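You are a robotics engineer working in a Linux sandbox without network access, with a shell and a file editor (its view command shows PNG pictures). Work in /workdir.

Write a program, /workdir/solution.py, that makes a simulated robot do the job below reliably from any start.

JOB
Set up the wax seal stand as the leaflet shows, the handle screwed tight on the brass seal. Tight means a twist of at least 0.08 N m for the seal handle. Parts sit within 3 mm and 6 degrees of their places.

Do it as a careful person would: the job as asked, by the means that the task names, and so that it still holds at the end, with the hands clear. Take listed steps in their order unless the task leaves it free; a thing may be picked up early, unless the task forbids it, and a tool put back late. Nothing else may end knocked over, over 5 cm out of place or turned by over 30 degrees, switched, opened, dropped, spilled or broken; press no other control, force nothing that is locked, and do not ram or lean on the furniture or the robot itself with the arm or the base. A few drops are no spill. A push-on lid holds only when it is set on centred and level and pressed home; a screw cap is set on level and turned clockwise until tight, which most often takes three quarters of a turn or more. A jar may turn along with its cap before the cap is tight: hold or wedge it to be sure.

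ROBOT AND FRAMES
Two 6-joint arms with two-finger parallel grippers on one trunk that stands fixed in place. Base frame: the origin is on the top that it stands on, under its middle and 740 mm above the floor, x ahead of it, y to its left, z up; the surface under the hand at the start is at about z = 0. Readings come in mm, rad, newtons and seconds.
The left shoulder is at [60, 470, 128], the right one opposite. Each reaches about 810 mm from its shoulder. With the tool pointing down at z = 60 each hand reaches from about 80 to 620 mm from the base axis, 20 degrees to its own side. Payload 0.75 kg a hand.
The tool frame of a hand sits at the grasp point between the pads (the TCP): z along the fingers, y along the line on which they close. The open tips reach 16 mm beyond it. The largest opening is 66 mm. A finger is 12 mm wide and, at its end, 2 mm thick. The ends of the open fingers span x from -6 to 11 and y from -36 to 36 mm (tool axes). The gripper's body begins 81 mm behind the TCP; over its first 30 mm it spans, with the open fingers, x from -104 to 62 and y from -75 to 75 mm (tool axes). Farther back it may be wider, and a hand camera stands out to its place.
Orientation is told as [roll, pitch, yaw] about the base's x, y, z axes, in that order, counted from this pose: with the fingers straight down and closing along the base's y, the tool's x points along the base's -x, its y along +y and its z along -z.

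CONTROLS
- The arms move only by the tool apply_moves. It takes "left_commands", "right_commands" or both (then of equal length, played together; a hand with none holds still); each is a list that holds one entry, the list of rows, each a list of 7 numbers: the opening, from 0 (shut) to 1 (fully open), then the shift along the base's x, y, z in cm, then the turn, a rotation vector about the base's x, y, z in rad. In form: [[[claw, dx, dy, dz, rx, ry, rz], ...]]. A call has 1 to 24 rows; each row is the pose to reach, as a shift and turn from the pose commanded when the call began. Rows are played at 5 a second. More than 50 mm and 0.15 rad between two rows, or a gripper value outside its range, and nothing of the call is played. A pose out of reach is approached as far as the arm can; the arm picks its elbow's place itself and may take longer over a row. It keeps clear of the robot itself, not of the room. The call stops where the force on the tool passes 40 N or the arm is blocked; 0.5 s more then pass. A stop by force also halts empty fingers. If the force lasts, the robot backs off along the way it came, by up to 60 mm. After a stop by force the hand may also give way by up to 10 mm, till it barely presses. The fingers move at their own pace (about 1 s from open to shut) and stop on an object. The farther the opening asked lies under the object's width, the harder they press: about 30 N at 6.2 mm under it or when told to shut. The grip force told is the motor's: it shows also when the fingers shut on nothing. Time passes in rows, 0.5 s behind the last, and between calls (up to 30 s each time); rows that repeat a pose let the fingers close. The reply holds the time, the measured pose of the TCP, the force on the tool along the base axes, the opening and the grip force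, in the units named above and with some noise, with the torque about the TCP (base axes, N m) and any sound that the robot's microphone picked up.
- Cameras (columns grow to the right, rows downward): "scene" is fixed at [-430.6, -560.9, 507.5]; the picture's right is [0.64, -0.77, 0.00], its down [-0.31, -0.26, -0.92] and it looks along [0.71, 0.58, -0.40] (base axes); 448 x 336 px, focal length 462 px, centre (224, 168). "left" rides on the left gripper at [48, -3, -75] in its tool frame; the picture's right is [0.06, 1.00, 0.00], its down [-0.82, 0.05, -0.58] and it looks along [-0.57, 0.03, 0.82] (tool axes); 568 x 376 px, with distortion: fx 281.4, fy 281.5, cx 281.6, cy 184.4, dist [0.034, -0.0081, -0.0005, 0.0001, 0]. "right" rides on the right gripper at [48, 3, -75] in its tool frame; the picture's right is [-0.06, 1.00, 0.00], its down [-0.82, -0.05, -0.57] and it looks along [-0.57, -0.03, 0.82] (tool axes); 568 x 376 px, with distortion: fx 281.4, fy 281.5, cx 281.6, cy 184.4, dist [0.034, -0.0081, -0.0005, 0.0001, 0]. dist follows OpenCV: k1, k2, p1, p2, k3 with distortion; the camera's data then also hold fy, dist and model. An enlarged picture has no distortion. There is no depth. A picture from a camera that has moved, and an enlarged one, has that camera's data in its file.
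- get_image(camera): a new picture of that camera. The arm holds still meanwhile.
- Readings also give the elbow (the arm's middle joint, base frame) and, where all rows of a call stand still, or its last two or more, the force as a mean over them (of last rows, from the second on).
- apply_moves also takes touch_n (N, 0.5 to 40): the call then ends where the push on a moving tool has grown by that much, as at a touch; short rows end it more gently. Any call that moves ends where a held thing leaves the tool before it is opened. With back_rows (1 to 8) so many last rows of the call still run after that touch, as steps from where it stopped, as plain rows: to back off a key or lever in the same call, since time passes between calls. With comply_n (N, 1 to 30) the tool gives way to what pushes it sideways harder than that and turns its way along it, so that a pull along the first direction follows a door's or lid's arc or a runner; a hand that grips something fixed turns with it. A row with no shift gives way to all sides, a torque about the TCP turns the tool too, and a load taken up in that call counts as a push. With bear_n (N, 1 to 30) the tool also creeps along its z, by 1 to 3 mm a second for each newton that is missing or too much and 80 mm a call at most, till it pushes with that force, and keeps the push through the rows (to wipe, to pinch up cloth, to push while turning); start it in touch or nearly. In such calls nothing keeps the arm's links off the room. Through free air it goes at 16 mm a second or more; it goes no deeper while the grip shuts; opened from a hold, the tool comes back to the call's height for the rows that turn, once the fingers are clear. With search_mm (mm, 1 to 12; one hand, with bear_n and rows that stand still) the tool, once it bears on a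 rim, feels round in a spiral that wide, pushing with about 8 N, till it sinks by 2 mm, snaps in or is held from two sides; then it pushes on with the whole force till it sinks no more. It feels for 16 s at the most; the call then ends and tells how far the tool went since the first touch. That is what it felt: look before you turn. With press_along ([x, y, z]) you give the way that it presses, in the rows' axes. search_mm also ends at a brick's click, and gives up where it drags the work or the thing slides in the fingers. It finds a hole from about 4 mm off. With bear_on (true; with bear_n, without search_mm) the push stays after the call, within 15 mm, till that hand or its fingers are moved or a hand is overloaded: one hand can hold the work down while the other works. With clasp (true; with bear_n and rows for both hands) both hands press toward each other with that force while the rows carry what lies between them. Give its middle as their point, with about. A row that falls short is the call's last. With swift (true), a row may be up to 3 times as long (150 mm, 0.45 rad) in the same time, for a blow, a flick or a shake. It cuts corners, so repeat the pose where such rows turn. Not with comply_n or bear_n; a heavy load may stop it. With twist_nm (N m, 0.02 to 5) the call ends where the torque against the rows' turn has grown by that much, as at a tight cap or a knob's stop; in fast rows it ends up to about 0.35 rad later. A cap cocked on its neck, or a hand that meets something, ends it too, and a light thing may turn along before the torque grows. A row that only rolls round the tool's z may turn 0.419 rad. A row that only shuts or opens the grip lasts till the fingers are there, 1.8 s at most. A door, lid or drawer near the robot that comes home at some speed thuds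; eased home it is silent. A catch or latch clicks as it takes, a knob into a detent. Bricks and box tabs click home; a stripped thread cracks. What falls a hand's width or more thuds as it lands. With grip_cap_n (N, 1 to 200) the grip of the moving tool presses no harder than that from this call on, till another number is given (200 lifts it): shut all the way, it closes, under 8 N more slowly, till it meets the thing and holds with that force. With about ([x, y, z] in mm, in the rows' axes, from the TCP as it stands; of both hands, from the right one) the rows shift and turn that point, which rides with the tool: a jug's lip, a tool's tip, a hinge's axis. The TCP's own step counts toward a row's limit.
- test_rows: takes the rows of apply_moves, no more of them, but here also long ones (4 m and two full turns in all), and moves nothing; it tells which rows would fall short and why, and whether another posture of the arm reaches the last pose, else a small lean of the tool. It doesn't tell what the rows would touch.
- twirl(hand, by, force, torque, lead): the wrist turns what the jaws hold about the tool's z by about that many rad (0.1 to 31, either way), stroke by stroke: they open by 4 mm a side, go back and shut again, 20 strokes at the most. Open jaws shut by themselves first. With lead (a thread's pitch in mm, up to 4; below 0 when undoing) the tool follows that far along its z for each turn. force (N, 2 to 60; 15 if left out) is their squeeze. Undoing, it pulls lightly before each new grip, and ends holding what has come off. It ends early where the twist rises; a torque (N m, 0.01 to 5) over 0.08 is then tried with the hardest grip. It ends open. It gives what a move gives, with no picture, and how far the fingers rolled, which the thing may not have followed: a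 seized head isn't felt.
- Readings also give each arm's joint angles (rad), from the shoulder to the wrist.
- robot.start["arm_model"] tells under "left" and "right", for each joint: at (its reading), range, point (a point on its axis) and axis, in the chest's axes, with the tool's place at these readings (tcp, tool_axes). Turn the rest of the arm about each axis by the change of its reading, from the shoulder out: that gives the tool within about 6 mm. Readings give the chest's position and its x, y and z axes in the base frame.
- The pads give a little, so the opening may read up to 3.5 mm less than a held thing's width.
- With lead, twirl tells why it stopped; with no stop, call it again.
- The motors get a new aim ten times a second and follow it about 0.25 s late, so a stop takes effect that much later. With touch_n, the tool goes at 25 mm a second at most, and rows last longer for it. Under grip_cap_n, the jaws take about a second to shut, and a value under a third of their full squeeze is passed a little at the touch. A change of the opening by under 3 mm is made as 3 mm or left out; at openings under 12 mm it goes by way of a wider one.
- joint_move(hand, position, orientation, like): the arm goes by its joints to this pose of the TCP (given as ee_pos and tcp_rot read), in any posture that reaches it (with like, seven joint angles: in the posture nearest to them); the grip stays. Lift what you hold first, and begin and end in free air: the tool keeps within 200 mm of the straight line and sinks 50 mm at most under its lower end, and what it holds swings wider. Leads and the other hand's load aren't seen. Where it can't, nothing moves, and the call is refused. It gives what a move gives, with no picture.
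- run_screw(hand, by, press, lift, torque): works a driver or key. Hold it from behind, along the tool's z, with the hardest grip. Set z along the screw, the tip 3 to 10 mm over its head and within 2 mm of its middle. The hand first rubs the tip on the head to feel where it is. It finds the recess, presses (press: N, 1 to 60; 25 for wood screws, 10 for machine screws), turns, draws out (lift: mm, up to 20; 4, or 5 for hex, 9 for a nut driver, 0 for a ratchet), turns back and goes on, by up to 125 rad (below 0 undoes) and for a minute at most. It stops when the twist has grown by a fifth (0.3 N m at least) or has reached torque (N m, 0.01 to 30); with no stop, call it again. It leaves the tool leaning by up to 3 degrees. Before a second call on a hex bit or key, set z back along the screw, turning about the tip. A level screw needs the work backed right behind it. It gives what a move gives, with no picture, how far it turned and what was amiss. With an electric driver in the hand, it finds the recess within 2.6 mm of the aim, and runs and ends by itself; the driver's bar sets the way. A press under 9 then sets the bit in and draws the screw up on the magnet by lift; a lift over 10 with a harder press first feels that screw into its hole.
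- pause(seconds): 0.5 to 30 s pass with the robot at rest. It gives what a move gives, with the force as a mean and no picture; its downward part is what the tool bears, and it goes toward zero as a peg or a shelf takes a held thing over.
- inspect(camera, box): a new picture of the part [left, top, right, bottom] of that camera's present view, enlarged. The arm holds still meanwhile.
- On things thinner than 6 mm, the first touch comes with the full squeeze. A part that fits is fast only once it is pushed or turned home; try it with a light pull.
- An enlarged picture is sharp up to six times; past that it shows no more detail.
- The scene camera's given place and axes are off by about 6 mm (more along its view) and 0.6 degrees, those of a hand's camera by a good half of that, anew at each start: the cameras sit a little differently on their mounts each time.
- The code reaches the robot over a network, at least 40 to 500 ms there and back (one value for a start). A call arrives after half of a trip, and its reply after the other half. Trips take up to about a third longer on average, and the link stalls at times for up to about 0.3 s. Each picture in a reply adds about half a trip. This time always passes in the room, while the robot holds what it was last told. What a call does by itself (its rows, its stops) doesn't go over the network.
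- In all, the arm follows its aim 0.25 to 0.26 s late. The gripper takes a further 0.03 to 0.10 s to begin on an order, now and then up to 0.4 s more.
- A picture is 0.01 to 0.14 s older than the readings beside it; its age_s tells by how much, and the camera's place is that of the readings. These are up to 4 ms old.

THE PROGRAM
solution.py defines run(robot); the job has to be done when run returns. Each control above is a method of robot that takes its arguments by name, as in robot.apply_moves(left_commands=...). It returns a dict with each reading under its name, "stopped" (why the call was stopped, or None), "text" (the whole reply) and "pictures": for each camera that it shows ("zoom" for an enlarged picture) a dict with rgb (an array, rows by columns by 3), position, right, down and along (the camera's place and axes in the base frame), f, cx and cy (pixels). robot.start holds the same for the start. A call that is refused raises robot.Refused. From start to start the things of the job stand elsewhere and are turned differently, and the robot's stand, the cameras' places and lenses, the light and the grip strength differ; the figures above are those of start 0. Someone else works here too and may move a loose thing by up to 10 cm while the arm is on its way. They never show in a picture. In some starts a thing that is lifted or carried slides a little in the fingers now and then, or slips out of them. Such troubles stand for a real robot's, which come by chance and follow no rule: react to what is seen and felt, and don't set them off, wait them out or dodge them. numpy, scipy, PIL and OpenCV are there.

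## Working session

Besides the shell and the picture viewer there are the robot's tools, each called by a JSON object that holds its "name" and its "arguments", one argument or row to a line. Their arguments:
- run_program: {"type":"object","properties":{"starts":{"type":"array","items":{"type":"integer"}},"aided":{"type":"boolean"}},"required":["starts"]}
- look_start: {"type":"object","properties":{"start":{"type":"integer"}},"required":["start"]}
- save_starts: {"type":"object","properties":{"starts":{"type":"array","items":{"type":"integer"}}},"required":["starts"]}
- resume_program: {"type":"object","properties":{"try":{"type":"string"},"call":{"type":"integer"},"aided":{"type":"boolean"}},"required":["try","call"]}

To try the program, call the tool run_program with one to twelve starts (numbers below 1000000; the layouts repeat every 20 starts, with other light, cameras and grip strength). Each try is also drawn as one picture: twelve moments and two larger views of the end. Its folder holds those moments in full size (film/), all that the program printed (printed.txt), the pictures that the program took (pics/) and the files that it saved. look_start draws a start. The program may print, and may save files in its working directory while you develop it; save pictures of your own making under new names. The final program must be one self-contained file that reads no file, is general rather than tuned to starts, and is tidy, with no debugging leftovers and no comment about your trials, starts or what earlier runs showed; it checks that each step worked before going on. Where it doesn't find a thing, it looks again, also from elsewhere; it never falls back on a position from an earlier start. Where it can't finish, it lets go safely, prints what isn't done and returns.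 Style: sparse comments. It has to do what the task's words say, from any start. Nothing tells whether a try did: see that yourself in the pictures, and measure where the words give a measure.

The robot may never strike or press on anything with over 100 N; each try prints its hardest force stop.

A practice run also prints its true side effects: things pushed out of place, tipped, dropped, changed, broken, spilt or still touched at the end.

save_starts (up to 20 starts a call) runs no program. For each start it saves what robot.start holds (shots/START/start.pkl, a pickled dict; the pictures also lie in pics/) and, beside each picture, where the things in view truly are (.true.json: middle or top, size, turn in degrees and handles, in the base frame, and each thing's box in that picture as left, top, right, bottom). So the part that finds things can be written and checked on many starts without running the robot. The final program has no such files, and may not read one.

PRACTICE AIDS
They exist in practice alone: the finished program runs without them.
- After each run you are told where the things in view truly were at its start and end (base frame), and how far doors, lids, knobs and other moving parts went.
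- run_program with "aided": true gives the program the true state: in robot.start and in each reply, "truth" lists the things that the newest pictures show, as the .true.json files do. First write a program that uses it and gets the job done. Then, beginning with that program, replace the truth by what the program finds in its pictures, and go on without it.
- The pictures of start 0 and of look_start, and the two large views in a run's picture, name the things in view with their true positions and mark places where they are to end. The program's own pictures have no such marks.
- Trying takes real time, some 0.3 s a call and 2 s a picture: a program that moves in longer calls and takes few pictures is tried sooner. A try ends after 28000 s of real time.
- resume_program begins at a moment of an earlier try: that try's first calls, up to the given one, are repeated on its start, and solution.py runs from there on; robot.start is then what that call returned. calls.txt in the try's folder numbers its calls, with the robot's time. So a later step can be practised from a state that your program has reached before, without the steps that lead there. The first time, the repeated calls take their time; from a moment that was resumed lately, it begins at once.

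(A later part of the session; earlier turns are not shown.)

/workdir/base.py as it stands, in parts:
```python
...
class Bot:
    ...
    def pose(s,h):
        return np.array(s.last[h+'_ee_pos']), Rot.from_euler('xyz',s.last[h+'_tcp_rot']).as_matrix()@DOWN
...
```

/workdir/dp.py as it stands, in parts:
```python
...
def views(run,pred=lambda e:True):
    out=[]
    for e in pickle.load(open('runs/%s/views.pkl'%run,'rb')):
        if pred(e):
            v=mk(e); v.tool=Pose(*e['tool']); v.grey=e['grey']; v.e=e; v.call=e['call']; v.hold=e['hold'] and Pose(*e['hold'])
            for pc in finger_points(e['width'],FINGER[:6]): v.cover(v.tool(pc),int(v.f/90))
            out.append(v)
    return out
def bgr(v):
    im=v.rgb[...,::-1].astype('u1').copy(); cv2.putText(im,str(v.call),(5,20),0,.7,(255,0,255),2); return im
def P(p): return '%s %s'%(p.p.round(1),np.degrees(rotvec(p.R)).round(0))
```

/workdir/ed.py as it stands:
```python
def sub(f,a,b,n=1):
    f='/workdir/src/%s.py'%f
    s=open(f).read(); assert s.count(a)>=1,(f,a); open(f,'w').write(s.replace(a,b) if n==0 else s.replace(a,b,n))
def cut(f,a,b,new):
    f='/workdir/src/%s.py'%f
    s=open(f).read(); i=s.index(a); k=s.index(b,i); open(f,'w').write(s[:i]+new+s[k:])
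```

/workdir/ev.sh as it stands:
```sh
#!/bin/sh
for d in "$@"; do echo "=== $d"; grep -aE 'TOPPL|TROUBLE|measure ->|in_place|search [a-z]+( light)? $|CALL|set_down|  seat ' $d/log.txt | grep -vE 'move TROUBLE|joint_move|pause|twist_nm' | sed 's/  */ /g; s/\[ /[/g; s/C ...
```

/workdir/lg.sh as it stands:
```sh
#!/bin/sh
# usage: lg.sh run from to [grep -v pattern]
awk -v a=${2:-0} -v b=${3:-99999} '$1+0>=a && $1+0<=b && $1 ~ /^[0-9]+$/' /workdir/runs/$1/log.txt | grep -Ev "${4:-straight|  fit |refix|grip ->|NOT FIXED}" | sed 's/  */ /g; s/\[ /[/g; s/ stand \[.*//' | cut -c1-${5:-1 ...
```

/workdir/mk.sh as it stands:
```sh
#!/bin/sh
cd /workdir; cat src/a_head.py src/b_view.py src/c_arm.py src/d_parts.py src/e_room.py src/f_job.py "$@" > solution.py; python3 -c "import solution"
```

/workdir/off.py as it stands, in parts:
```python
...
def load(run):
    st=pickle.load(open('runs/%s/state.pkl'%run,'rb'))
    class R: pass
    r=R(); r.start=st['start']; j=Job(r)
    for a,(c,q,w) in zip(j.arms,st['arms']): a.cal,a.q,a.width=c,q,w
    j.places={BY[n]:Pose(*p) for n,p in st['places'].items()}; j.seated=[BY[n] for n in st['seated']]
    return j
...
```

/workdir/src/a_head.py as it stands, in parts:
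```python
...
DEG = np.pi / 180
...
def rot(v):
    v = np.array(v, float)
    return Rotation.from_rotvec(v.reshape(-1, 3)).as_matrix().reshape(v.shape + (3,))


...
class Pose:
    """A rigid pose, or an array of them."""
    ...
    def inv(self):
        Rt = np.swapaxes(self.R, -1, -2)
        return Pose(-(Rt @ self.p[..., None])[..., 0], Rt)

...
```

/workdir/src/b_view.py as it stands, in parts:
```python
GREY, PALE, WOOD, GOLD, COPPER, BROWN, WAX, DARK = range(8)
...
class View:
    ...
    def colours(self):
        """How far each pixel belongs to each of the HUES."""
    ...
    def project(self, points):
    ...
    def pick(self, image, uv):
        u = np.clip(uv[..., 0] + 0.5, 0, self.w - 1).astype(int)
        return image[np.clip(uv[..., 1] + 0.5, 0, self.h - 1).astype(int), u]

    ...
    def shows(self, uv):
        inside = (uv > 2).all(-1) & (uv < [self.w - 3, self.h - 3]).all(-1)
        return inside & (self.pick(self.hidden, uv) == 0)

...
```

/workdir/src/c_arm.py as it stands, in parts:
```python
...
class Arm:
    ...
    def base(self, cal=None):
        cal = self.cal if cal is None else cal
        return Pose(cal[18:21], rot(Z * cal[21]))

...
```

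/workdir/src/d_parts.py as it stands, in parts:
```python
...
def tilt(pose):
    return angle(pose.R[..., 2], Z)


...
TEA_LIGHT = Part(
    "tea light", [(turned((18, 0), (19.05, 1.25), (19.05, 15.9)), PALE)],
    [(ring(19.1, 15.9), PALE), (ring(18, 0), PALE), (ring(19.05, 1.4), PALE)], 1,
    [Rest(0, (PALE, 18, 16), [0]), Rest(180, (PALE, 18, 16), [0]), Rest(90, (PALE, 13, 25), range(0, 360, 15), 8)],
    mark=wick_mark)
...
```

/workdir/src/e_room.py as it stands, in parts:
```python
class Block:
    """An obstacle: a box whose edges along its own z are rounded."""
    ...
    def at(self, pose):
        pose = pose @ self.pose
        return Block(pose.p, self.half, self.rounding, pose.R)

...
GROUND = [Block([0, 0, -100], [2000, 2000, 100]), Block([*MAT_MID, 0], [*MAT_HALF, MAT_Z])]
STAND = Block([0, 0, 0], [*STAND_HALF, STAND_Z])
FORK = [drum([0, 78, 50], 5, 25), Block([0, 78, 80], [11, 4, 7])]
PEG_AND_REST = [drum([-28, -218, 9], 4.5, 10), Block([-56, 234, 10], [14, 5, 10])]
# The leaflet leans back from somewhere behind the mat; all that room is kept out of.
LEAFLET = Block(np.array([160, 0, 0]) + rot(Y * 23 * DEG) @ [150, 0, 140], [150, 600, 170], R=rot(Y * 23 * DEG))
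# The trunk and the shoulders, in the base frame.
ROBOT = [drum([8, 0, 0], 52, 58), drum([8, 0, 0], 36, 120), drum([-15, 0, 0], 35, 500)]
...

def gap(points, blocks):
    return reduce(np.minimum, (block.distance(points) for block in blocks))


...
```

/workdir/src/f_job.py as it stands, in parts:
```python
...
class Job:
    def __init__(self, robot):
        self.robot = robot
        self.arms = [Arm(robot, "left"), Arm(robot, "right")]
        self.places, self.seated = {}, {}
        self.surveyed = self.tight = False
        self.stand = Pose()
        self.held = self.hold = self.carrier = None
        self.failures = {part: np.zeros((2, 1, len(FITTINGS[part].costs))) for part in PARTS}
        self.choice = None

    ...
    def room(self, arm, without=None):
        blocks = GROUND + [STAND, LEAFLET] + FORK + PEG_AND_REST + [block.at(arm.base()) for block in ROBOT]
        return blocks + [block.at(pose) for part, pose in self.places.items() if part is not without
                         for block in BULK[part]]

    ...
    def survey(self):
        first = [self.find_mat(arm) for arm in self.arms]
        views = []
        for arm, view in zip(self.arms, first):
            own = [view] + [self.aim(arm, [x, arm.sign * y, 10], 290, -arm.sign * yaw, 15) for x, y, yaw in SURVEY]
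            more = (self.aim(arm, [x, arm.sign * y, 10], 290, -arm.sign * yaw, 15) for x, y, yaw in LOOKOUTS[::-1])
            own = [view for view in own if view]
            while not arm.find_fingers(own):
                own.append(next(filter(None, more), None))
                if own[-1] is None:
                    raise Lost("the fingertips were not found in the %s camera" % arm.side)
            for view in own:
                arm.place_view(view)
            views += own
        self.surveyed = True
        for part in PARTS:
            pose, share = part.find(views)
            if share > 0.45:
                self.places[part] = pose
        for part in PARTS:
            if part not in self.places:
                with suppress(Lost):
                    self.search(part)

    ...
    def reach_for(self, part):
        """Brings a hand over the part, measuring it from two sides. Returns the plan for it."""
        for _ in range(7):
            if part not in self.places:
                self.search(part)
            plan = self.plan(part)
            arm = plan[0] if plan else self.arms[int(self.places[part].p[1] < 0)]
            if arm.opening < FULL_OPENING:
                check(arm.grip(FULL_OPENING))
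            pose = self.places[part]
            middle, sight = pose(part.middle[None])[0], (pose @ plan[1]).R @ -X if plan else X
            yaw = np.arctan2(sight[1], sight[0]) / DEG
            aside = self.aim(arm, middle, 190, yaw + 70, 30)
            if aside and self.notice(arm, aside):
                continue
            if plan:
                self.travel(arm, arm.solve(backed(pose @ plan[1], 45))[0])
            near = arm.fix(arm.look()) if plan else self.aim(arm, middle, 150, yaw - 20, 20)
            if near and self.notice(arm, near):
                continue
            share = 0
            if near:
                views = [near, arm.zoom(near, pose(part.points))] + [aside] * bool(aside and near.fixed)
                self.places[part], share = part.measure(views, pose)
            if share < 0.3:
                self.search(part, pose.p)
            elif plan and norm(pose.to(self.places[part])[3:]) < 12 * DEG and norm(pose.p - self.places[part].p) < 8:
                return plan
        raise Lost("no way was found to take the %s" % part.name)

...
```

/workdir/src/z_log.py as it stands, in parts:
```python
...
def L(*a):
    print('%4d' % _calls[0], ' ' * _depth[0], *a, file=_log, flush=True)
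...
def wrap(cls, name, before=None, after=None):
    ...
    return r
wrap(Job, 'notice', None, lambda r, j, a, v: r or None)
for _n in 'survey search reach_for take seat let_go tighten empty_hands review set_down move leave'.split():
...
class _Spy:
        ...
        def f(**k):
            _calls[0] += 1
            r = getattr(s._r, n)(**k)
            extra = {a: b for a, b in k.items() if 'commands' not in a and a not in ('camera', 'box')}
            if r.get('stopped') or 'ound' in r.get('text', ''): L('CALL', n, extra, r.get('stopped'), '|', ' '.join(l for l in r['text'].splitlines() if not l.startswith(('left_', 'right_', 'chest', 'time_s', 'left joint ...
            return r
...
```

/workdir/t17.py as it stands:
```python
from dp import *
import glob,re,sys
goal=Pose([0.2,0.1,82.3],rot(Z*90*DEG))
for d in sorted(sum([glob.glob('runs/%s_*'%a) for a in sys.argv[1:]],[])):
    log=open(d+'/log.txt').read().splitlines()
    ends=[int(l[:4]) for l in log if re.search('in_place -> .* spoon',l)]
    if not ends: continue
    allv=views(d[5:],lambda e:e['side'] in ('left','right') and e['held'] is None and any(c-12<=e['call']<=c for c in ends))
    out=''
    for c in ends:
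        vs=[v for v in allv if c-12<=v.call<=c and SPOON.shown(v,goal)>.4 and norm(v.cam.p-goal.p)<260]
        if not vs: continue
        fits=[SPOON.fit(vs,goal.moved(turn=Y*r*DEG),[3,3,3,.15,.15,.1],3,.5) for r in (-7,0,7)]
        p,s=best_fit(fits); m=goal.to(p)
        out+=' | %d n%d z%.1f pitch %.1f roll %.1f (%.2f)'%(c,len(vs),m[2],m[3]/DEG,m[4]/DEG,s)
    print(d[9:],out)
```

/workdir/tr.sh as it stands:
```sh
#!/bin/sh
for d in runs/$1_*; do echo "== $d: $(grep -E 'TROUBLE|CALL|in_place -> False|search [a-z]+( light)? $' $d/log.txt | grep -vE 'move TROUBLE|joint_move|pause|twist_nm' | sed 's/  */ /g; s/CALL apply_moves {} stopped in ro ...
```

```bash
cd /workdir && python3 - <<'E'
from ed import *
cut('e_room','# The leaflet leans back','# The trunk and','''# The leaflet leans back from its foot. As long as no part lies there, all room behind the mat is kept out of.
LEAFLET = Block([150, 0, 140], [150, 230, 170]).at(Pose(-4 * X, rot(Y * 23 * DEG)))
REAR = Block([150, 0, 140], [150, 600, 170]).at(Pose(160 * X, rot(Y * 23 * DEG)))
''')
sub('e_room','''def gap(points''','''def find_leaflet(views):
    """The room that the leaflet takes, by where the bare table is seen to end behind the mat."""
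    options = np.mgrid[144:270:2, -12:13].reshape(2, -1).T
    feet = Pose(options[:, :1] * X, rot(options[:, 1:] * DEG * Z))
    line, steps, seen = np.outer(np.arange(-400, 401, 10), Y), 0, 0.5
    for view in views:
        before, behind = (view.project(feet(line + X * k)) for k in (-4, 5))
        shown, wood = view.shows(before) & view.shows(behind), view.colours[..., WOOD]
        steps, seen = steps + shown * (view.pick(wood, before) - view.pick(wood, behind)), seen + shown
    score = cv2.blur(steps / seen, (43, 1), borderType=cv2.BORDER_CONSTANT)
    foot, middle = np.unravel_index(score.argmax(), score.shape)
    return LEAFLET.at(feet[foot] @ Pose(line[middle])) if score.max() > 0.5 else REAR


def gap(points''')
sub('f_job','''        self.stand = Pose()
''','''        self.stand = Pose()
        self.leaflet = self.rear = REAR
''')
sub('f_job','''        blocks = GROUND + [STAND, LEAFLET] + FORK + PEG_AND_REST + [block.at(arm.base()) for block in ROBOT]
''','''        blocks = GROUND + [STAND, self.leaflet, self.rear] + FORK + PEG_AND_REST
        blocks += [block.at(arm.base()) for block in ROBOT]
''')
sub('f_job','''        self.surveyed = True
''','''        self.leaflet, self.surveyed = find_leaflet(views), True
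''')
sub('f_job','''            plan = self.plan(part)
            arm = plan[0] if''','''            plan = self.plan(part)
            if not plan and self.rear is REAR and self.places[part].p[0] > 100:
                self.rear = REAR.at(Pose(100 * X))
                plan = self.plan(part)
            arm = plan[0] if''')
sub('z_log',"wrap(Job, 'notice'","""_fl = find_leaflet
def find_leaflet(views):
    r = _fl(views); L('leaflet', r is REAR or P(r.pose @ LEAFLET.pose.inv())); return r
wrap(Job, 'notice'""")
E
cat > t33.py <<'E'
from dp import *
vs=views('036_start137',lambda e:e['call']<=47)
b=find_leaflet([v for v in vs if v.call<29]); f=b.pose@LEAFLET.pose.inv(); print(P(f))
ims=[]
for v in [v for v in vs if v.call in (17,28,43,3)]:
    im=bgr(v)
    for y in (-215,215):
      for lean,c in ((23,(0,255,0)),(30,(255,0,0))):
        for u in v.project(f(np.array([[s*np.sin(lean*DEG),y,s*np.cos(lean*DEG)] for s in range(0,200,10)]))): cv2.circle(im,tuple(u.astype(int)),1,c,-1)
    for u in v.project(f(np.outer(np.arange(-215,216,10),Y))): cv2.circle(im,tuple(u.astype(int)),1,(0,0,255),-1)
    ims.append(im)
cv2.imwrite('v/a.png',np.vstack([np.hstack(ims[:2]),np.hstack(ims[2:])]))
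E
python3 t33.py; cat > t26.py <<'E'
from off import *
j=load('036_start137')
j.leaflet=LEAFLET.at(Pose([204,-45,0],rot(Z*DEG))); j.rear=REAR.at(Pose(100*X)); j.seated={}
for x in (171,178,182):
  j.places[TEA_LIGHT]=Pose([x,17,0])
  p=j.plan(TEA_LIGHT)
  if p:
    t=j.places[TEA_LIGHT]@p[1]; print(p[0].side,t.p,t.R[:,2],t.R[:,0],p[2].p,tilt(p[2])/DEG,p[3])
E
python3 t26.py
```

```text
[204.7 -40.    0. ] [-0.  0.  1.]
right [168.18  15.97  21.2 ] [ 0.  0. -1.] [0.94 0.34 0.  ] [ 0.  0. 23.] 0.0 True
right [172.74  17.    20.33] [ 0.21 -0.   -0.98] [ 0.98 -0.    0.21] [ 0.  0. 23.] 0.0 True
right [176.74  17.    20.33] [ 0.21 -0.   -0.98] [ 0.98 -0.    0.21] [ 0.  0. 23.] 0.0 True
```

View /workdir/v/a.png

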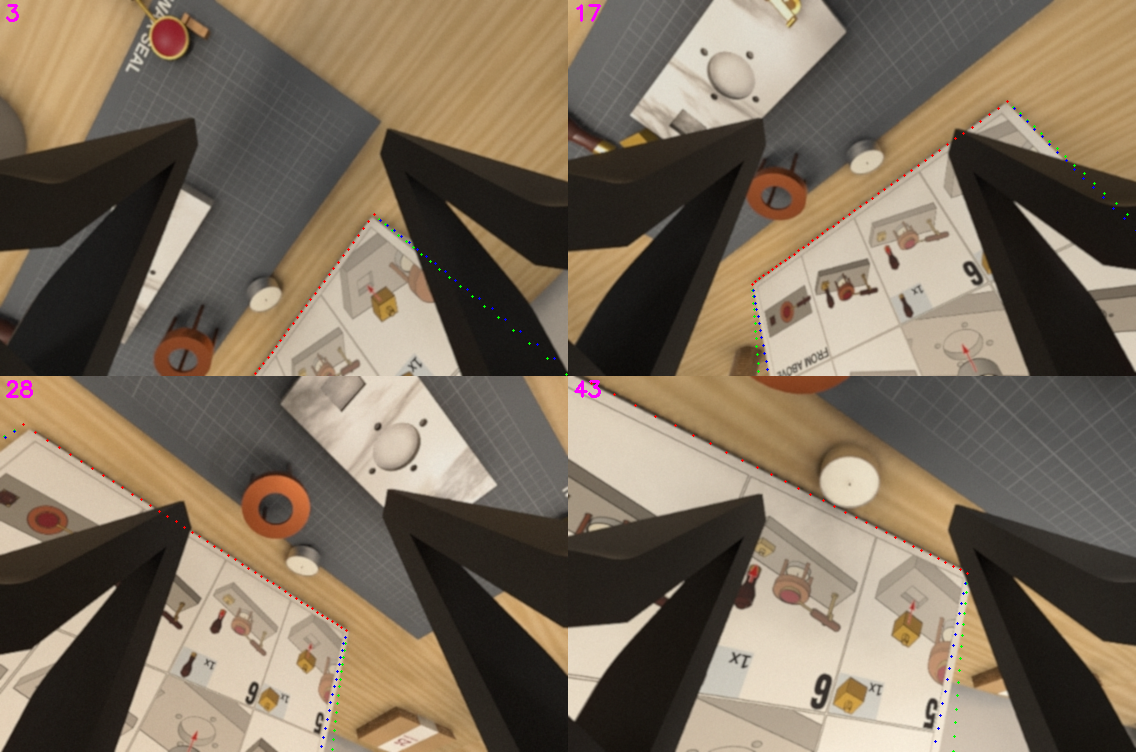

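```bash
cd /workdir && ./lg.sh 036_start135 205 300 'refix|NOT FIXED|follow|roll|grip ->' 130 | head -80; ./lg.sh 036_start140 30 60 'refix|NOT FIXED|follow|roll' 130 | head -30
```

```text
 209 measure -> seal [17.42 -269.08 5.03] [16.3 24.2 -67. ] tilt 27 0.87
 209 take right seal 
 211 straight -> err [-1.03 0.56 1.22] F [-4.9 -5.8 2.3] 
 212 straight -> err [1.05 0.09 0.36] F [2.5 -0.3 6.8] 
 213 straight -> err [0.26 -0.02 -0.11] F [2.6 0.2 6.2] 
 214 straight -> err [-0.14 0.03 -0.29] F [0.6 -1.5 5.1] 
 216 straight -> err [-1.45 0.6 1.18] F [-1.7 0.6 -11.6] 
 218 gripped -> seal* [-0.39 -0.13 -0.43 -0.07 0.03 0.15] 0.75
 218 check_hold -> seal part [15.7 -268.56 20.38] [16.5 24.6 -67.1]
 218 seat right 
 223 gripped -> seal [0.06 0.02 -0.07 -0.01 0.02 0.22] 0.71
 223 check_hold -> seal part [0.46 -67.12 51.32] [-0.3 0.1 89.6]
 224 straight -> err [-0.15 -0.91 -0.13] F [0.4 2.9 5.2] 
 225 straight -> err [-0.75 0.29 -0.67] F [-4.4 -14.6 -1.4] 
 227 gripped -> seal [0.08 0.02 -0.03 -0.01 0.15 -0.06] 0.72
 227 check_hold -> seal part [-0.55 -67.66 36.32] [-0.1 0.3 90.1]
 228 straight -> err [0.75 0.37 1.83] F [0.6 4.6 5. ] 
 229 straight -> err [0.39 0.62 -0.36] F [2.3 2.4 5.6] 
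 230 straight -> err [-0.61 0.78 0.12] F [0.1 -0.6 0. ] 
 231 straight -> err [1.02 0.46 0.34] F [2.2 8.4 0.6] 
 232 straight -> err [0.4 -2. -4.52] F [-0.1 -1.5 -9.1] 
 233 straight -> err [0.37 0.24 0.3 ] F [5.8 16.1 -2.8] 
 234 straight -> err [-0.21 0.97 0.31] F [-0.5 0.2 4.4] 
 235 straight -> err [0.39 -0.17 -0.22] F [0.7 5.4 3.4] 
 236 straight -> err [-0.42 -0.49 1.74] F [-0.1 0.5 6.6] 
 238 gripped -> seal [0.93 0.11 -0.77 -0.42 6.16 -0.44] 0.80
 238 check_hold -> seal part [0.03 -69.41 28.7 ] [-4.4 4.5 90.2]
 239 straight -> err [-0.05 -3.59 -3.06] F [0.6 -1.6 -9.7] 
 240 straight -> err [1.19 0.73 1.15] F [4.8 16.2 -2.2] 
 241 straight -> err [-1.43 0.62 -0.02] F [2.2 5.8 2.6] 
 242 straight -> err [0.31 0.34 0.74] F [-5.1 -14. -1.2] 
 243 straight -> err [0.44 0.12 1.11] F [0.4 -0.6 3.4] 
 244 straight -> err [-1.61 0.38 -0.19] F [0.2 1.7 4.4] 
 245 straight -> err [0.51 -0.01 -2.91] F [-0.5 -0.7 -10.3] 
 246 straight -> err [0.43 0.5 1.5 ] F [4.6 15.4 -2.2] 
 248 gripped -> seal [0.05 -0.02 -0.12 0. -0.06 -0.23] 0.80
 248 check_hold -> seal part [0.83 -67.57 38.58] [-0.2 -0.2 89.8]
 249 straight -> err [-0.98 0.55 1.44] F [2. 2.3 4.8] 
 250 straight -> err [0.91 -1.34 -1.21] F [-5.2 -15.1 -2.3] 
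 251 straight -> err [0.02 -0.55 -0.31] F [2.2 8.4 1. ] 
 252 straight -> err [-1.54 0.56 -0.5 ] F [-4. -14.3 -1.7] 
 253 straight -> err [0.11 1.98 0.4 ] F [0.5 0.1 -8.7] 
 254 straight -> err [0.06 0.54 2.21] F [3.8 15.9 -1. ] 
 255 straight -> err [0.15 0.58 -0.28] F [0.3 3.4 5.4] 
 256 straight -> err [-0.51 -0.74 -1.12] F [-5.2 -14.6 -2.3] 
 257 straight -> err [0.66 0.54 -0.49] F [3. 11.5 -2.2] 
 258 straight -> err [-0.22 1.04 -0.07] F [6. 16.1 -3.2] 
 259 straight -> err [-1.14 -0.69 -1.1 ] F [-1.5 -1.8 -9.4] 
 260 straight -> err [0.1 0.73 1.22] F [-0.6 -0.1 2.7] 
 261 straight -> err [0.01 -1.14 0.01] F [-1.3 -2.9 2.4] 
 262 straight -> err [-0.51 0.87 -0.52] F [-4.9 -14.9 -1.6] 
 263 straight -> err [-1.24 -0.25 -0.42] F [3.4 8. 1.5] 
 264 straight -> err [0.01 -1.01 -0.23] F [-2.9 -5.4 1.5] 
 265 straight -> err [2.79 -0.81 0.36] F [-0.5 -0.4 -9.1] 
 266 straight -> err [1.43 0.52 1.23] F [1.5 3.6 2.9] 
 268 gripped -> seal [0.1 0.01 -0.07 -0. -0. 0.06] 0.80
 268 check_hold -> seal part [1.47 -67.03 38.17] [0.3 -0.6 89.7]
 269 straight -> err [-0.51 0.35 1.39] F [-0.9 -1.1 0.7] 
 270 straight -> err [-0.07 -0.95 -1.1 ] F [0.7 5.5 3.6] 
 271 straight -> err [-0.68 -1.35 -0.42] F [-4.1 -14.8 -2.2] 
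 272 straight -> err [-0.18 -0.15 0.37] F [-2.8 -9.5 0.2] 
 273 straight -> err [0.78 2.07 2.29] F [1.9 4.6 8.7] 
 275 gripped -> seal [0.06 0.02 -0.06 0.01 0.05 0.02] 0.80
 275 check_hold -> seal part [0.91 -65.72 30.02] [0.3 -0.5 90. ]
 276 straight -> err [-1.86 0.01 -3.32] F [0.5 -1.7 -9.4] 
 277 straight -> err [0.43 1.72 2.04] F [2.7 9. -5.2] 
 278 straight -> err [0.03 -0.95 -0.09] F [-0.2 1.1 -1.6] 
 279 straight -> err [-0.88 -0.83 0.6 ] F [-3.2 -11.6 1.1] 
 280 straight -> err [2.41 -0.38 0.21] F [-4.8 -13.4 -1.8] 
 281 straight -> err [0.43 0.85 -0.28] F [2.9 4.4 3. ] 
 282 straight -> err [0.29 0.8 -1.6 ] F [0.1 -0.9 -9.6] 
 283 straight -> err [1.63 0.11 2.13] F [4.5 17. -1.9] 
 284 straight -> err [-1.29 -0.66 0.8 ] F [1. 2.5 4.5] 
 285 straight -> err [-0.11 -1.69 -1.11] F [-4.3 -11.8 -0.4] 
 286 straight -> err [-0.23 0.33 0.1 ] F [1.9 3.6 0. ] 
 287 straight -> err [-0.53 1.97 2.16] F [-0.9 -6.2 3.3] 
 289 gripped -> seal [0.04 0.01 -0.05 0. 0.01 -0.07] 0.80
 289 check_hold -> seal part [-0.37 -65.59 29.99] [0.2 -0.6 90.1]
 290 straight -> err [-0.05 -3.07 -3.64] F [-1.1 -0.8 -10.3] 
 291 straight -> err [0.41 -1.32 -0.02] F [-1.7 -2.3 -4.6] 
 32 find -> seal [-45.98 40.14 29.89] [-2. -1.5 33.2] 0.31
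 33 measure -> handle [-59.22 -117.48 16.6 ] [34.4 79.7 -37.5] tilt 85 0.64
 37 find -> seal [-104.09 116.95 7.39] [-26.3 -18.3 167.6] 0.36
 38 measure -> tea light [85.93 44.71 8.2 ] [0. 0. 3.2] tilt 0 0.72
 38 take right tea light 
 39 grip -> 47 47.0
 40 straight -> err [-0.58 2.3 2.54] F [1.8 4.4 4.9] 
 41 straight -> err [-0.55 0.41 0.18] F [1.7 4.6 5. ] 
 42 straight -> err [0.04 -0.16 0.12] F [1.6 5.1 5.1] 
 43 straight -> err [-0.24 -0.76 -0.27] F [2. 4.1 4.7] 
 44 grip -> 0 0.0
 44 take TROUBLE the tea light was not gripped
 44 move TROUBLE the tea light was not gripped
 44 empty_hands 
 45 grip -> 9.0 10.0
 46 straight -> err [-1. 0.75 -1.78] F [3.1 5.6 -4.6] 
 47 straight -> err [-0.31 -0.24 -2. ] F [-1.7 -2. -8.7] 
 47 review 
 47 move tea light
 47 reach_for tea light
 47 plan -> tea light right grasp [83.07 45.57 29.4 ] [-178. 26.3 0.1] lean 0 goal [0. 0. 23.] [0. 0. 0.] True
 48 grip -> 66.0 65.9
 52 find -> tea light [102.74 94.03 8.04] [-0. 0. 3.1] 0.75
 53 measure -> tea light [102.95 94.04 8.07] [-0. 0. 3.9] tilt 0 0.80
 53 notice -> True
 53 plan -> tea light right grasp [100.22 92.83 29.27] [-176.1 -37.3 0.1] lean 0 goal [0. 0. 23.] [0. 0. 0.] True
 57 find -> seal [-54.14 -109.81 8. ] [0. 0. 55.5] 0.44
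 58 measure -> handle [-61.61 -120.27 16.39] [34.1 79.4 -38. ] tilt 84 0.65
```

```bash
cd /workdir && ./mk.sh && awk 'length>120' solution.py; ./mk.sh src/z_log.py
```

```text
(no output)
```

{"name": "run_program", "arguments": {
  "starts": [137,141,142,143,144,145,146,148,149,150,151,152]
}}

```text
start 137: the program ran to its end; ended at 774 s after 503 calls; force stops 0; side effects: none; picture: runs/037_start137/film.png
truly, at the start (base frame, mm): tea light middle [338.0, 5.0, 14.0], turned 94.0 degrees; wax stove middle [294.0, -75.0, 35.0], turned -167.0 degrees; melting spoon middle [86.0, 197.0, 12.0], turned -17.0 degrees; brass seal middle [175.0, -152.0, 21.0], turned -17.0 degrees; seal handle middle [124.0, -187.0, 20.0], turned -61.0 degrees; wax seal stand leaflet middle [492.0, -61.0, 133.0], turned -89.0 degrees; marble stand middle [195.0, -25.0, 47.0], turned -90.0 degrees; wax seal board middle [215.0, -25.0, 10.0], turned -90.0 degrees; jute twine middle [530.0, -455.0, 37.0], turned 90.0 degrees
truly, at the end (base frame, mm): tea light middle [195.0, -24.0, 30.0], turned 100.0 degrees; wax stove middle [195.0, -25.0, 50.0], turned 180.0 degrees; melting spoon middle [195.0, 19.0, 80.0], turned -90.0 degrees; brass seal middle [195.0, -93.0, 36.0], turned -2.0 degrees; seal handle middle [195.0, -93.0, 75.0], turned 177.0 degrees; jute twine middle [530.0, -455.0, 37.0], turned 90.0 degrees; wax seal stand leaflet middle [492.0, -61.0, 133.0], turned -89.0 degrees; marble stand middle [195.0, -25.0, 47.0], turned -90.0 degrees

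start 141: the program ran to its end; ended at 805 s after 437 calls; force stops 0; side effects: none; picture: runs/037_start141/film.png
truly, at the start (base frame, mm): tea light middle [334.0, 185.0, 15.0], turned -46.0 degrees; wax stove middle [357.0, 35.0, 35.0], turned -45.0 degrees; melting spoon middle [170.0, 222.0, 14.0], turned 7.0 degrees; brass seal middle [132.0, -231.0, 17.0], turned -123.0 degrees; seal handle middle [226.0, -133.0, 20.0], turned -179.0 degrees; wax seal stand leaflet middle [526.0, -28.0, 133.0], turned -89.0 degrees; marble stand middle [245.0, 25.0, 47.0], turned -90.0 degrees; wax seal board middle [265.0, 25.0, 10.0], turned -90.0 degrees; envelope pack middle [570.0, 515.0, 10.0], turned -83.0 degrees; jute twine middle [580.0, -405.0, 37.0], turned 90.0 degrees
truly, at the end (base frame, mm): tea light middle [245.0, 24.0, 30.0], turned -50.0 degrees; wax stove middle [245.0, 25.0, 50.0], turned -90.0 degrees; melting spoon middle [246.0, 69.0, 80.0], turned -90.0 degrees; brass seal middle [245.0, -43.0, 36.0], turned 178.0 degrees; seal handle middle [245.0, -43.0, 75.0], turned 106.0 degrees; jute twine middle [580.0, -405.0, 37.0], turned 90.0 degrees; marble stand middle [245.0, 25.0, 47.0], turned -90.0 degrees; wax seal board middle [265.0, 25.0, 10.0], turned -90.0 degrees; wax seal stand leaflet middle [526.0, -28.0, 133.0], turned -89.0 degrees

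start 142: the program ran to its end; ended at 696 s after 510 calls; force stops 0; side effects: none; picture: runs/037_start142/film.png
truly, at the start (base frame, mm): tea light middle [306.0, 90.0, 15.0], turned 148.0 degrees; wax stove middle [301.0, -110.0, 35.0], turned 121.0 degrees; melting spoon middle [155.0, 246.0, 15.0], turned 25.0 degrees; seal handle middle [276.0, -206.0, 20.0], turned 94.0 degrees; wax seal stand leaflet middle [484.0, 8.0, 133.0], turned -94.0 degrees; marble stand middle [195.0, 25.0, 47.0], turned -90.0 degrees; wax seal board middle [215.0, 25.0, 10.0], turned -90.0 degrees; jute twine middle [530.0, -405.0, 37.0], turned 90.0 degrees
truly, at the end (base frame, mm): tea light middle [195.0, 25.0, 30.0], turned 143.0 degrees; wax stove middle [196.0, 25.0, 50.0], turned 180.0 degrees; melting spoon middle [196.0, 69.0, 80.0], turned -90.0 degrees; brass seal middle [195.0, -43.0, 36.0], turned -2.0 degrees; seal handle middle [195.0, -43.0, 75.0], turned 110.0 degrees; jute twine middle [530.0, -405.0, 37.0], turned 90.0 degrees; envelope pack middle [520.0, 515.0, 10.0], turned -83.0 degrees; marble stand middle [195.0, 25.0, 47.0], turned -90.0 degrees; wax seal stand leaflet middle [484.0, 8.0, 133.0], turned -94.0 degrees; wax seal board middle [215.0, 25.0, 10.0], turned -90.0 degrees

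start 143: the program ran to its end; ended at 707 s after 536 calls; force stops 0; side effects: none; picture: runs/037_start143/film.png
truly, at the start (base frame, mm): tea light middle [290.0, 8.0, 15.0], turned -75.0 degrees; wax stove middle [281.0, -138.0, 35.0], turned 162.0 degrees; melting spoon middle [241.0, 254.0, 15.0], turned 14.0 degrees; seal handle middle [300.0, -233.0, 17.0], turned -90.0 degrees; wax seal stand leaflet middle [480.0, 91.0, 133.0], turned -86.0 degrees; marble stand middle [195.0, 25.0, 47.0], turned -90.0 degrees; wax seal board middle [215.0, 25.0, 10.0], turned -90.0 degrees; jute twine middle [530.0, -405.0, 37.0], turned 90.0 degrees
truly, at the end (base frame, mm): tea light middle [195.0, 25.0, 30.0], turned -71.0 degrees; wax stove middle [195.0, 26.0, 50.0], turned -180.0 degrees; melting spoon middle [195.0, 69.0, 80.0], turned -91.0 degrees; brass seal middle [195.0, -43.0, 36.0], turned 178.0 degrees; seal handle middle [195.0, -43.0, 75.0], turned -125.0 degrees; jute twine middle [530.0, -405.0, 37.0], turned 90.0 degrees; wax seal stand leaflet middle [480.0, 91.0, 133.0], turned -86.0 degrees; marble stand middle [195.0, 25.0, 47.0], turned -90.0 degrees

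start 144: the program ran to its end; ended at 759 s after 471 calls; force stops 0; side effects: none; picture: runs/037_start144/film.png
truly, at the start (base frame, mm): tea light middle [256.0, 159.0, 15.0], turned -71.0 degrees; wax stove middle [357.0, -197.0, 35.0], turned 124.0 degrees; melting spoon middle [140.0, 169.0, 12.0], turned -74.0 degrees; brass seal middle [151.0, -242.0, 21.0], turned 65.0 degrees; seal handle middle [161.0, -193.0, 19.0], turned -178.0 degrees; wax seal stand leaflet middle [524.0, 42.0, 133.0], turned -87.0 degrees; marble stand middle [245.0, -25.0, 47.0], turned -90.0 degrees; wax seal board middle [265.0, -25.0, 10.0], turned -90.0 degrees; jute twine middle [580.0, -455.0, 37.0], turned 90.0 degrees
truly, at the end (base frame, mm): tea light middle [245.0, -25.0, 30.0], turned -73.0 degrees; wax stove middle [245.0, -25.0, 50.0], turned -180.0 degrees; melting spoon middle [244.0, 19.0, 80.0], turned -90.0 degrees; brass seal middle [245.0, -93.0, 36.0], turned 88.0 degrees; seal handle middle [245.0, -93.0, 75.0], turned 127.0 degrees; jute twine middle [580.0, -455.0, 37.0], turned 90.0 degrees; wax seal stand leaflet middle [524.0, 42.0, 133.0], turned -87.0 degrees; marble stand middle [245.0, -25.0, 47.0], turned -90.0 degrees; wax seal board middle [265.0, -25.0, 10.0], turned -90.0 degrees

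start 145: the program ran to its end; ended at 770 s after 598 calls; force stops 0; side effects: none; picture: runs/037_start145/film.png
truly, at the start (base frame, mm): tea light middle [327.0, 71.0, 15.0], turned 165.0 degrees; wax stove middle [359.0, -58.0, 35.0], turned 161.0 degrees; melting spoon middle [198.0, 142.0, 15.0], turned -180.0 degrees; brass seal middle [232.0, -211.0, 21.0], turned -25.0 degrees; seal handle middle [285.0, -343.0, 17.0], turned -84.0 degrees; marble stand middle [245.0, -75.0, 47.0], turned -90.0 degrees; wax seal board middle [265.0, -75.0, 10.0], turned -90.0 degrees; wax seal stand leaflet middle [542.0, -165.0, 133.0], turned -97.0 degrees; jute twine middle [580.0, -505.0, 37.0], turned 90.0 degrees
truly, at the end (base frame, mm): tea light middle [245.0, -75.0, 30.0], turned 162.0 degrees; wax stove middle [244.0, -75.0, 50.0], turned 180.0 degrees; melting spoon middle [244.0, -31.0, 80.0], turned -90.0 degrees; brass seal middle [244.0, -143.0, 36.0], turned -2.0 degrees; seal handle middle [244.0, -143.0, 75.0], turned 17.0 degrees; jute twine middle [580.0, -505.0, 37.0], turned 90.0 degrees; wax seal stand leaflet middle [542.0, -165.0, 133.0], turned -97.0 degrees; marble stand middle [244.0, -75.0, 47.0], turned -90.0 degrees; wax seal board middle [265.0, -75.0, 10.0], turned -90.0 degrees

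start 146: the program ran to its end; ended at 613 s after 437 calls; force stops 0; side effects: none; picture: runs/037_start146/film.png
truly, at the start (base frame, mm): tea light middle [344.0, 138.0, 15.0], turned 166.0 degrees; wax stove middle [367.0, 25.0, 35.0], turned -9.0 degrees; melting spoon middle [265.0, 290.0, 11.0], turned 161.0 degrees; brass seal middle [152.0, 124.0, 21.0], turned 175.0 degrees; seal handle middle [176.0, -10.0, 20.0], turned 67.0 degrees; marble stand middle [245.0, 25.0, 47.0], turned -90.0 degrees; wax seal board middle [265.0, 25.0, 10.0], turned -90.0 degrees; wax seal stand leaflet middle [521.0, -5.0, 133.0], turned -92.0 degrees
truly, at the end (base frame, mm): tea light middle [244.0, 25.0, 30.0], turned 129.0 degrees; wax stove middle [245.0, 26.0, 50.0], turned 0.0 degrees; melting spoon middle [245.0, 69.0, 80.0], turned -90.0 degrees; brass seal middle [245.0, -43.0, 36.0], turned 178.0 degrees; seal handle middle [245.0, -43.0, 75.0], turned -8.0 degrees; jute twine middle [580.0, -405.0, 37.0], turned 90.0 degrees; marble stand middle [245.0, 25.0, 47.0], turned -90.0 degrees; wax seal board middle [265.0, 25.0, 10.0], turned -90.0 degrees

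start 148: the program ran to its end; ended at 793 s after 525 calls; force stops 0; side effects: none; picture: runs/037_start148/film.png
truly, at the start (base frame, mm): tea light middle [211.0, 230.0, 15.0], turned -34.0 degrees; wax stove middle [295.0, 29.0, 35.0], turned -71.0 degrees; melting spoon middle [121.0, 265.0, 14.0], turned -84.0 degrees; brass seal middle [124.0, -45.0, 21.0], turned 139.0 degrees; seal handle middle [130.0, -195.0, 20.0], turned -64.0 degrees; wax seal stand leaflet middle [481.0, 107.0, 133.0], turned -82.0 degrees; marble stand middle [195.0, 25.0, 47.0], turned -90.0 degrees; wax seal board middle [215.0, 25.0, 10.0], turned -90.0 degrees; jute twine middle [530.0, -405.0, 37.0], turned 90.0 degrees; envelope pack middle [520.0, 515.0, 10.0], turned -83.0 degrees
truly, at the end (base frame, mm): tea light middle [196.0, 25.0, 30.0], turned -37.0 degrees; wax stove middle [195.0, 26.0, 50.0], turned -90.0 degrees; melting spoon middle [195.0, 70.0, 80.0], turned -90.0 degrees; brass seal middle [195.0, -43.0, 36.0], turned 178.0 degrees; seal handle middle [195.0, -43.0, 75.0], turned 23.0 degrees; jute twine middle [530.0, -405.0, 37.0], turned 90.0 degrees; wax seal stand leaflet middle [481.0, 107.0, 133.0], turned -82.0 degrees; marble stand middle [195.0, 25.0, 47.0], turned -90.0 degrees; wax seal board middle [215.0, 25.0, 10.0], turned -90.0 degrees

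start 149: the program ran to its end; ended at 736 s after 467 calls; force stops 0; side effects: none; picture: runs/037_start149/film.png
truly, at the start (base frame, mm): tea light middle [290.0, 191.0, 15.0], turned 78.0 degrees; wax stove middle [331.0, -54.0, 35.0], turned -1.0 degrees; melting spoon middle [170.0, 168.0, 15.0], turned -77.0 degrees; brass seal middle [192.0, -243.0, 21.0], turned 115.0 degrees; seal handle middle [264.0, -268.0, 20.0], turned 0.0 degrees; wax seal stand leaflet middle [499.0, 14.0, 133.0], turned -85.0 degrees; marble stand middle [195.0, -25.0, 47.0], turned -90.0 degrees; wax seal board middle [215.0, -25.0, 10.0], turned -90.0 degrees; jute twine middle [530.0, -455.0, 37.0], turned 90.0 degrees
truly, at the end (base frame, mm): tea light middle [195.0, -24.0, 30.0], turned 39.0 degrees; wax stove middle [195.0, -24.0, 50.0], turned -1.0 degrees; melting spoon middle [195.0, 20.0, 80.0], turned -90.0 degrees; brass seal middle [195.0, -92.0, 36.0], turned 178.0 degrees; seal handle middle [195.0, -92.0, 75.0], turned 16.0 degrees; jute twine middle [530.0, -455.0, 37.0], turned 90.0 degrees

start 150: the program ran to its end; ended at 691 s after 492 calls; force stops 0; side effects: none; picture: runs/037_start150/film.png
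truly, at the start (base frame, mm): wax stove middle [299.0, -62.0, 35.0], turned 71.0 degrees; melting spoon middle [77.0, 245.0, 12.0], turned 38.0 degrees; brass seal middle [271.0, -232.0, 21.0], turned -155.0 degrees; seal handle middle [96.0, -65.0, 18.0], turned 66.0 degrees; wax seal stand leaflet middle [469.0, 151.0, 133.0], turned -93.0 degrees; marble stand middle [195.0, 25.0, 47.0], turned -90.0 degrees; wax seal board middle [215.0, 25.0, 10.0], turned -90.0 degrees; jute twine middle [530.0, -405.0, 37.0], turned 90.0 degrees; envelope pack middle [520.0, 515.0, 10.0], turned -83.0 degrees
truly, at the end (base frame, mm): tea light middle [194.0, 26.0, 30.0], turned -115.0 degrees; wax stove middle [194.0, 25.0, 50.0], turned 90.0 degrees; melting spoon middle [195.0, 69.0, 80.0], turned -90.0 degrees; brass seal middle [195.0, -43.0, 36.0], turned 178.0 degrees; seal handle middle [195.0, -43.0, 75.0], turned 135.0 degrees; jute twine middle [530.0, -405.0, 37.0], turned 90.0 degrees; wax seal stand leaflet middle [469.0, 151.0, 133.0], turned -93.0 degrees; envelope pack middle [520.0, 515.0, 10.0], turned -83.0 degrees; marble stand middle [195.0, 25.0, 47.0], turned -90.0 degrees; wax seal board middle [215.0, 25.0, 10.0], turned -90.0 degrees

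start 151: the program ran to its end; ended at 693 s after 465 calls; force stops 0; side effects: none; picture: runs/037_start151/film.png
truly, at the start (base frame, mm): tea light middle [369.0, -92.0, 15.0], turned -30.0 degrees; wax stove middle [341.0, -221.0, 35.0], turned -157.0 degrees; melting spoon middle [357.0, 219.0, 11.0], turned 5.0 degrees; brass seal middle [162.0, 113.0, 21.0], turned -104.0 degrees; seal handle middle [238.0, -200.0, 20.0], turned -27.0 degrees; wax seal stand leaflet middle [545.0, -77.0, 133.0], turned -91.0 degrees; marble stand middle [245.0, -25.0, 47.0], turned -90.0 degrees; wax seal board middle [265.0, -25.0, 10.0], turned -90.0 degrees; jute twine middle [580.0, -455.0, 37.0], turned 90.0 degrees
truly, at the end (base frame, mm): tea light middle [245.0, -25.0, 30.0], turned -24.0 degrees; wax stove middle [245.0, -25.0, 50.0], turned -90.0 degrees; melting spoon middle [245.0, 18.0, 80.0], turned -90.0 degrees; brass seal middle [245.0, -93.0, 36.0], turned -92.0 degrees; seal handle middle [245.0, -93.0, 75.0], turned 144.0 degrees; jute twine middle [580.0, -455.0, 37.0], turned 90.0 degrees; wax seal stand leaflet middle [545.0, -77.0, 133.0], turned -91.0 degrees; marble stand middle [245.0, -25.0, 47.0], turned -90.0 degrees; wax seal board middle [265.0, -25.0, 10.0], turned -90.0 degrees

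start 152: the program ran to its end; ended at 1049 s after 740 calls; force stops 0; side effects: none; picture: runs/037_start152/film.png
truly, at the start (base frame, mm): tea light middle [345.0, 136.0, 15.0], turned 127.0 degrees; wax stove middle [336.0, -160.0, 35.0], turned 177.0 degrees; melting spoon middle [194.0, 218.0, 13.0], turned -85.0 degrees; brass seal middle [170.0, -23.0, 21.0], turned 79.0 degrees; seal handle middle [161.0, -227.0, 20.0], turned -109.0 degrees; marble stand middle [245.0, -25.0, 47.0], turned -90.0 degrees; wax seal board middle [265.0, -25.0, 10.0], turned -90.0 degrees; wax seal stand leaflet middle [525.0, -35.0, 133.0], turned -85.0 degrees
truly, at the end (base frame, mm): tea light middle [244.0, -25.0, 30.0], turned 86.0 degrees; wax stove middle [245.0, -25.0, 50.0], turned 180.0 degrees; melting spoon middle [245.0, 18.0, 80.0], turned -90.0 degrees; brass seal middle [245.0, -93.0, 36.0], turned -2.0 degrees; seal handle middle [245.0, -93.0, 75.0], turned 106.0 degrees; jute twine middle [580.0, -455.0, 37.0], turned 90.0 degrees; marble stand middle [245.0, -25.0, 47.0], turned -90.0 degrees; wax seal board middle [265.0, -25.0, 10.0], turned -90.0 degrees; wax seal stand leaflet middle [525.0, -35.0, 133.0], turned -85.0 degrees
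```

```bash
cd /workdir; ./tr.sh 037; python3 t17.py 037 | sed 's/.*|\(.*\)$/\1/' | tr '\n' ' '; echo; grep -h "bears_twist -> True" runs/037*/log.txt | cut -c1-80; grep -h "leaflet" runs/037*/log.txt | tr '\n' ' '; ./ev.sh runs/037_start152 runs/037_start145
```

```text
== runs/037_start137: 
== runs/037_start141: 
== runs/037_start142:  186 in_place -> False spoon miss [ 0.8 -0.22 1.11 0.06 7.99 0.22]|
== runs/037_start143: 
== runs/037_start144: 
== runs/037_start145:  188 in_place -> False spoon miss [ 0.46 -1.47 1.17 -0.13 -11.4 0.03]|
== runs/037_start146: 
== runs/037_start148: 
== runs/037_start149: 
== runs/037_start150: 
== runs/037_start151: 
== runs/037_start152:  237 seat TROUBLE the stove did not go in| 415 in_place -> False spoon miss [ 0.3 -0.21 0.68 0.03 4.15 0.25]|
 489 n2 z0.5 pitch 0.1 roll 1.4 (0.78)  423 n2 z-0.1 pitch 0.2 roll 0.2 (0.75)  496 n2 z0.8 pitch 0.2 roll 1.4 (0.78)  522 n2 z0.7 pitch 0.3 roll -0.4 (0.81)  457 n2 z0.4 pitch 0.3 roll 0.5 (0.79)  584 n2 z0.8 pitch 0.0 roll 1.4 (0.81)  422 n2 z-0.1 pitch 0.6 roll 2.0 (0.78)  511 n2 z0.9 pitch 0.2 roll -1.4 (0.77)  453 n2 z0.1 pitch 0.4 roll 0.9 (0.78)  477 n2 z0.1 pitch 0.4 roll -0.9 (0.80)  451 n2 z-2.1 pitch 1.9 roll -0.0 (0.59)  725 n2 z0.5 pitch 0.2 roll 0.8 (0.80) 
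 482   bears_twist -> True least 0.178 twist 0.15 q5 0.43
 415   bears_twist -> True least 0.188 twist 0.21 q5 0.64
 488   bears_twist -> True least 0.199 twist 0.24 q5 0.64
 515   bears_twist -> True least 0.195 twist 0.17 q5 0.54
 450   bears_twist -> True least 0.196 twist 0.30 q5 0.63
 578   bears_twist -> True least 0.192 twist 0.21 q5 0.45
 415   bears_twist -> True least 0.188 twist 0.21 q5 0.54
 504   bears_twist -> True least 0.177 twist 0.18 q5 0.64
 446   bears_twist -> True least 0.182 twist 0.34 q5 0.53
 470   bears_twist -> True least 0.194 twist 0.22 q5 0.52
 443   bears_twist -> True least 0.183 twist 0.17 q5 0.54
 717   bears_twist -> True least 0.202 twist 0.44 q5 0.62
  27   leaflet [203.4  -39.98   0.  ] [ 0. -0.  2.]   28   leaflet [189.05 -59.99   0.  ] [-0.  0.  1.]   28   leaflet [195.3   -9.98   0.  ] [ 0. -0. -4.]   27   leaflet [189.81  59.85   0.  ] [-0. -0.  4.]   28   leaflet [185.81  59.85   0.  ] [-0. -0.  4.]   27   leaflet [203.64 -79.56   0.  ] [-0. -0. -6.]   30   leaflet [180.95 -29.98   0.  ] [-0. -0. -2.]   28   leaflet [192.26  69.32   0.  ] [ 0. -0.  8.]   29   leaflet [209.39  29.89   0.  ] [-0. -0.  5.]   27   leaflet [181.33 139.81   0.  ] [ 0. -0. -3.]   28   leaflet [207.13 -49.99   0.  ] [ 0.  0. -1.]   29   leaflet [186.09 -19.89   0.  ] [ 0. -0.  6.] === runs/037_start152
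36 tea light [100.34 161.5 7.93] 0 0.74|45 seat left |103 OK tea light|115 stove [90.88 -134.96 7.83] 0 0.74|128 seat right |237 seat TROUBLE the stove did not go in|239 set_down right |255 OK tea light|264 stove [90.53 -44.3 7.87] 0 0.67|273 seat right |312 OK stove|321 spoon [-46.7 199.79 22.28] 9 0.70|330 set_down left |350 spoon [96.63 112.96 22.04] 5 0.83|362 seat left |415 in_place -> False spoon miss [0.3 -0.21 0.68 0.03 4.15 0.25]|423 spoon [0.48 -0.11 82.6 ] 6 0.83|436 seat left |455 OK spoon|464 seal [-74.81 2.29 8.03] 0 0.85|473 seat right |493 OK seal|501 handle [-96.1 -234.09 15.38] 84 0.86|510 set_down right |532 handle [19.4 -200.02 8. ] 0 0.76|541 seat right |590 OK handle|725 OK spoon|731 OK handle|
=== runs/037_start145
37 tea light [82.24 146.07 8.18] 0 0.89|48 seat left |68 OK tea light|78 stove [114.27 17.23 7.94] 0 0.80|88 seat right |139 OK stove|148 spoon [-89.67 217.66 22.41] 4 0.67|157 seat left |188 in_place -> False spoon miss [0.46 -1.47 1.17 -0.13 -11.4 0.03]|196 spoon [0.68 -0.2 84.11] 13 0.64|205 seat left |230 OK spoon|239 seal [-12.63 -135.93 8.07] 0 0.86|248 seat right |332 OK seal|339 handle [23. -296.6 7.65] 74 0.67|348 set_down right |367 handle [-40.18 -159.85 7.96] 0 0.76|376 seat right |439 OK handle|584 OK spoon|589 OK handle|
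```

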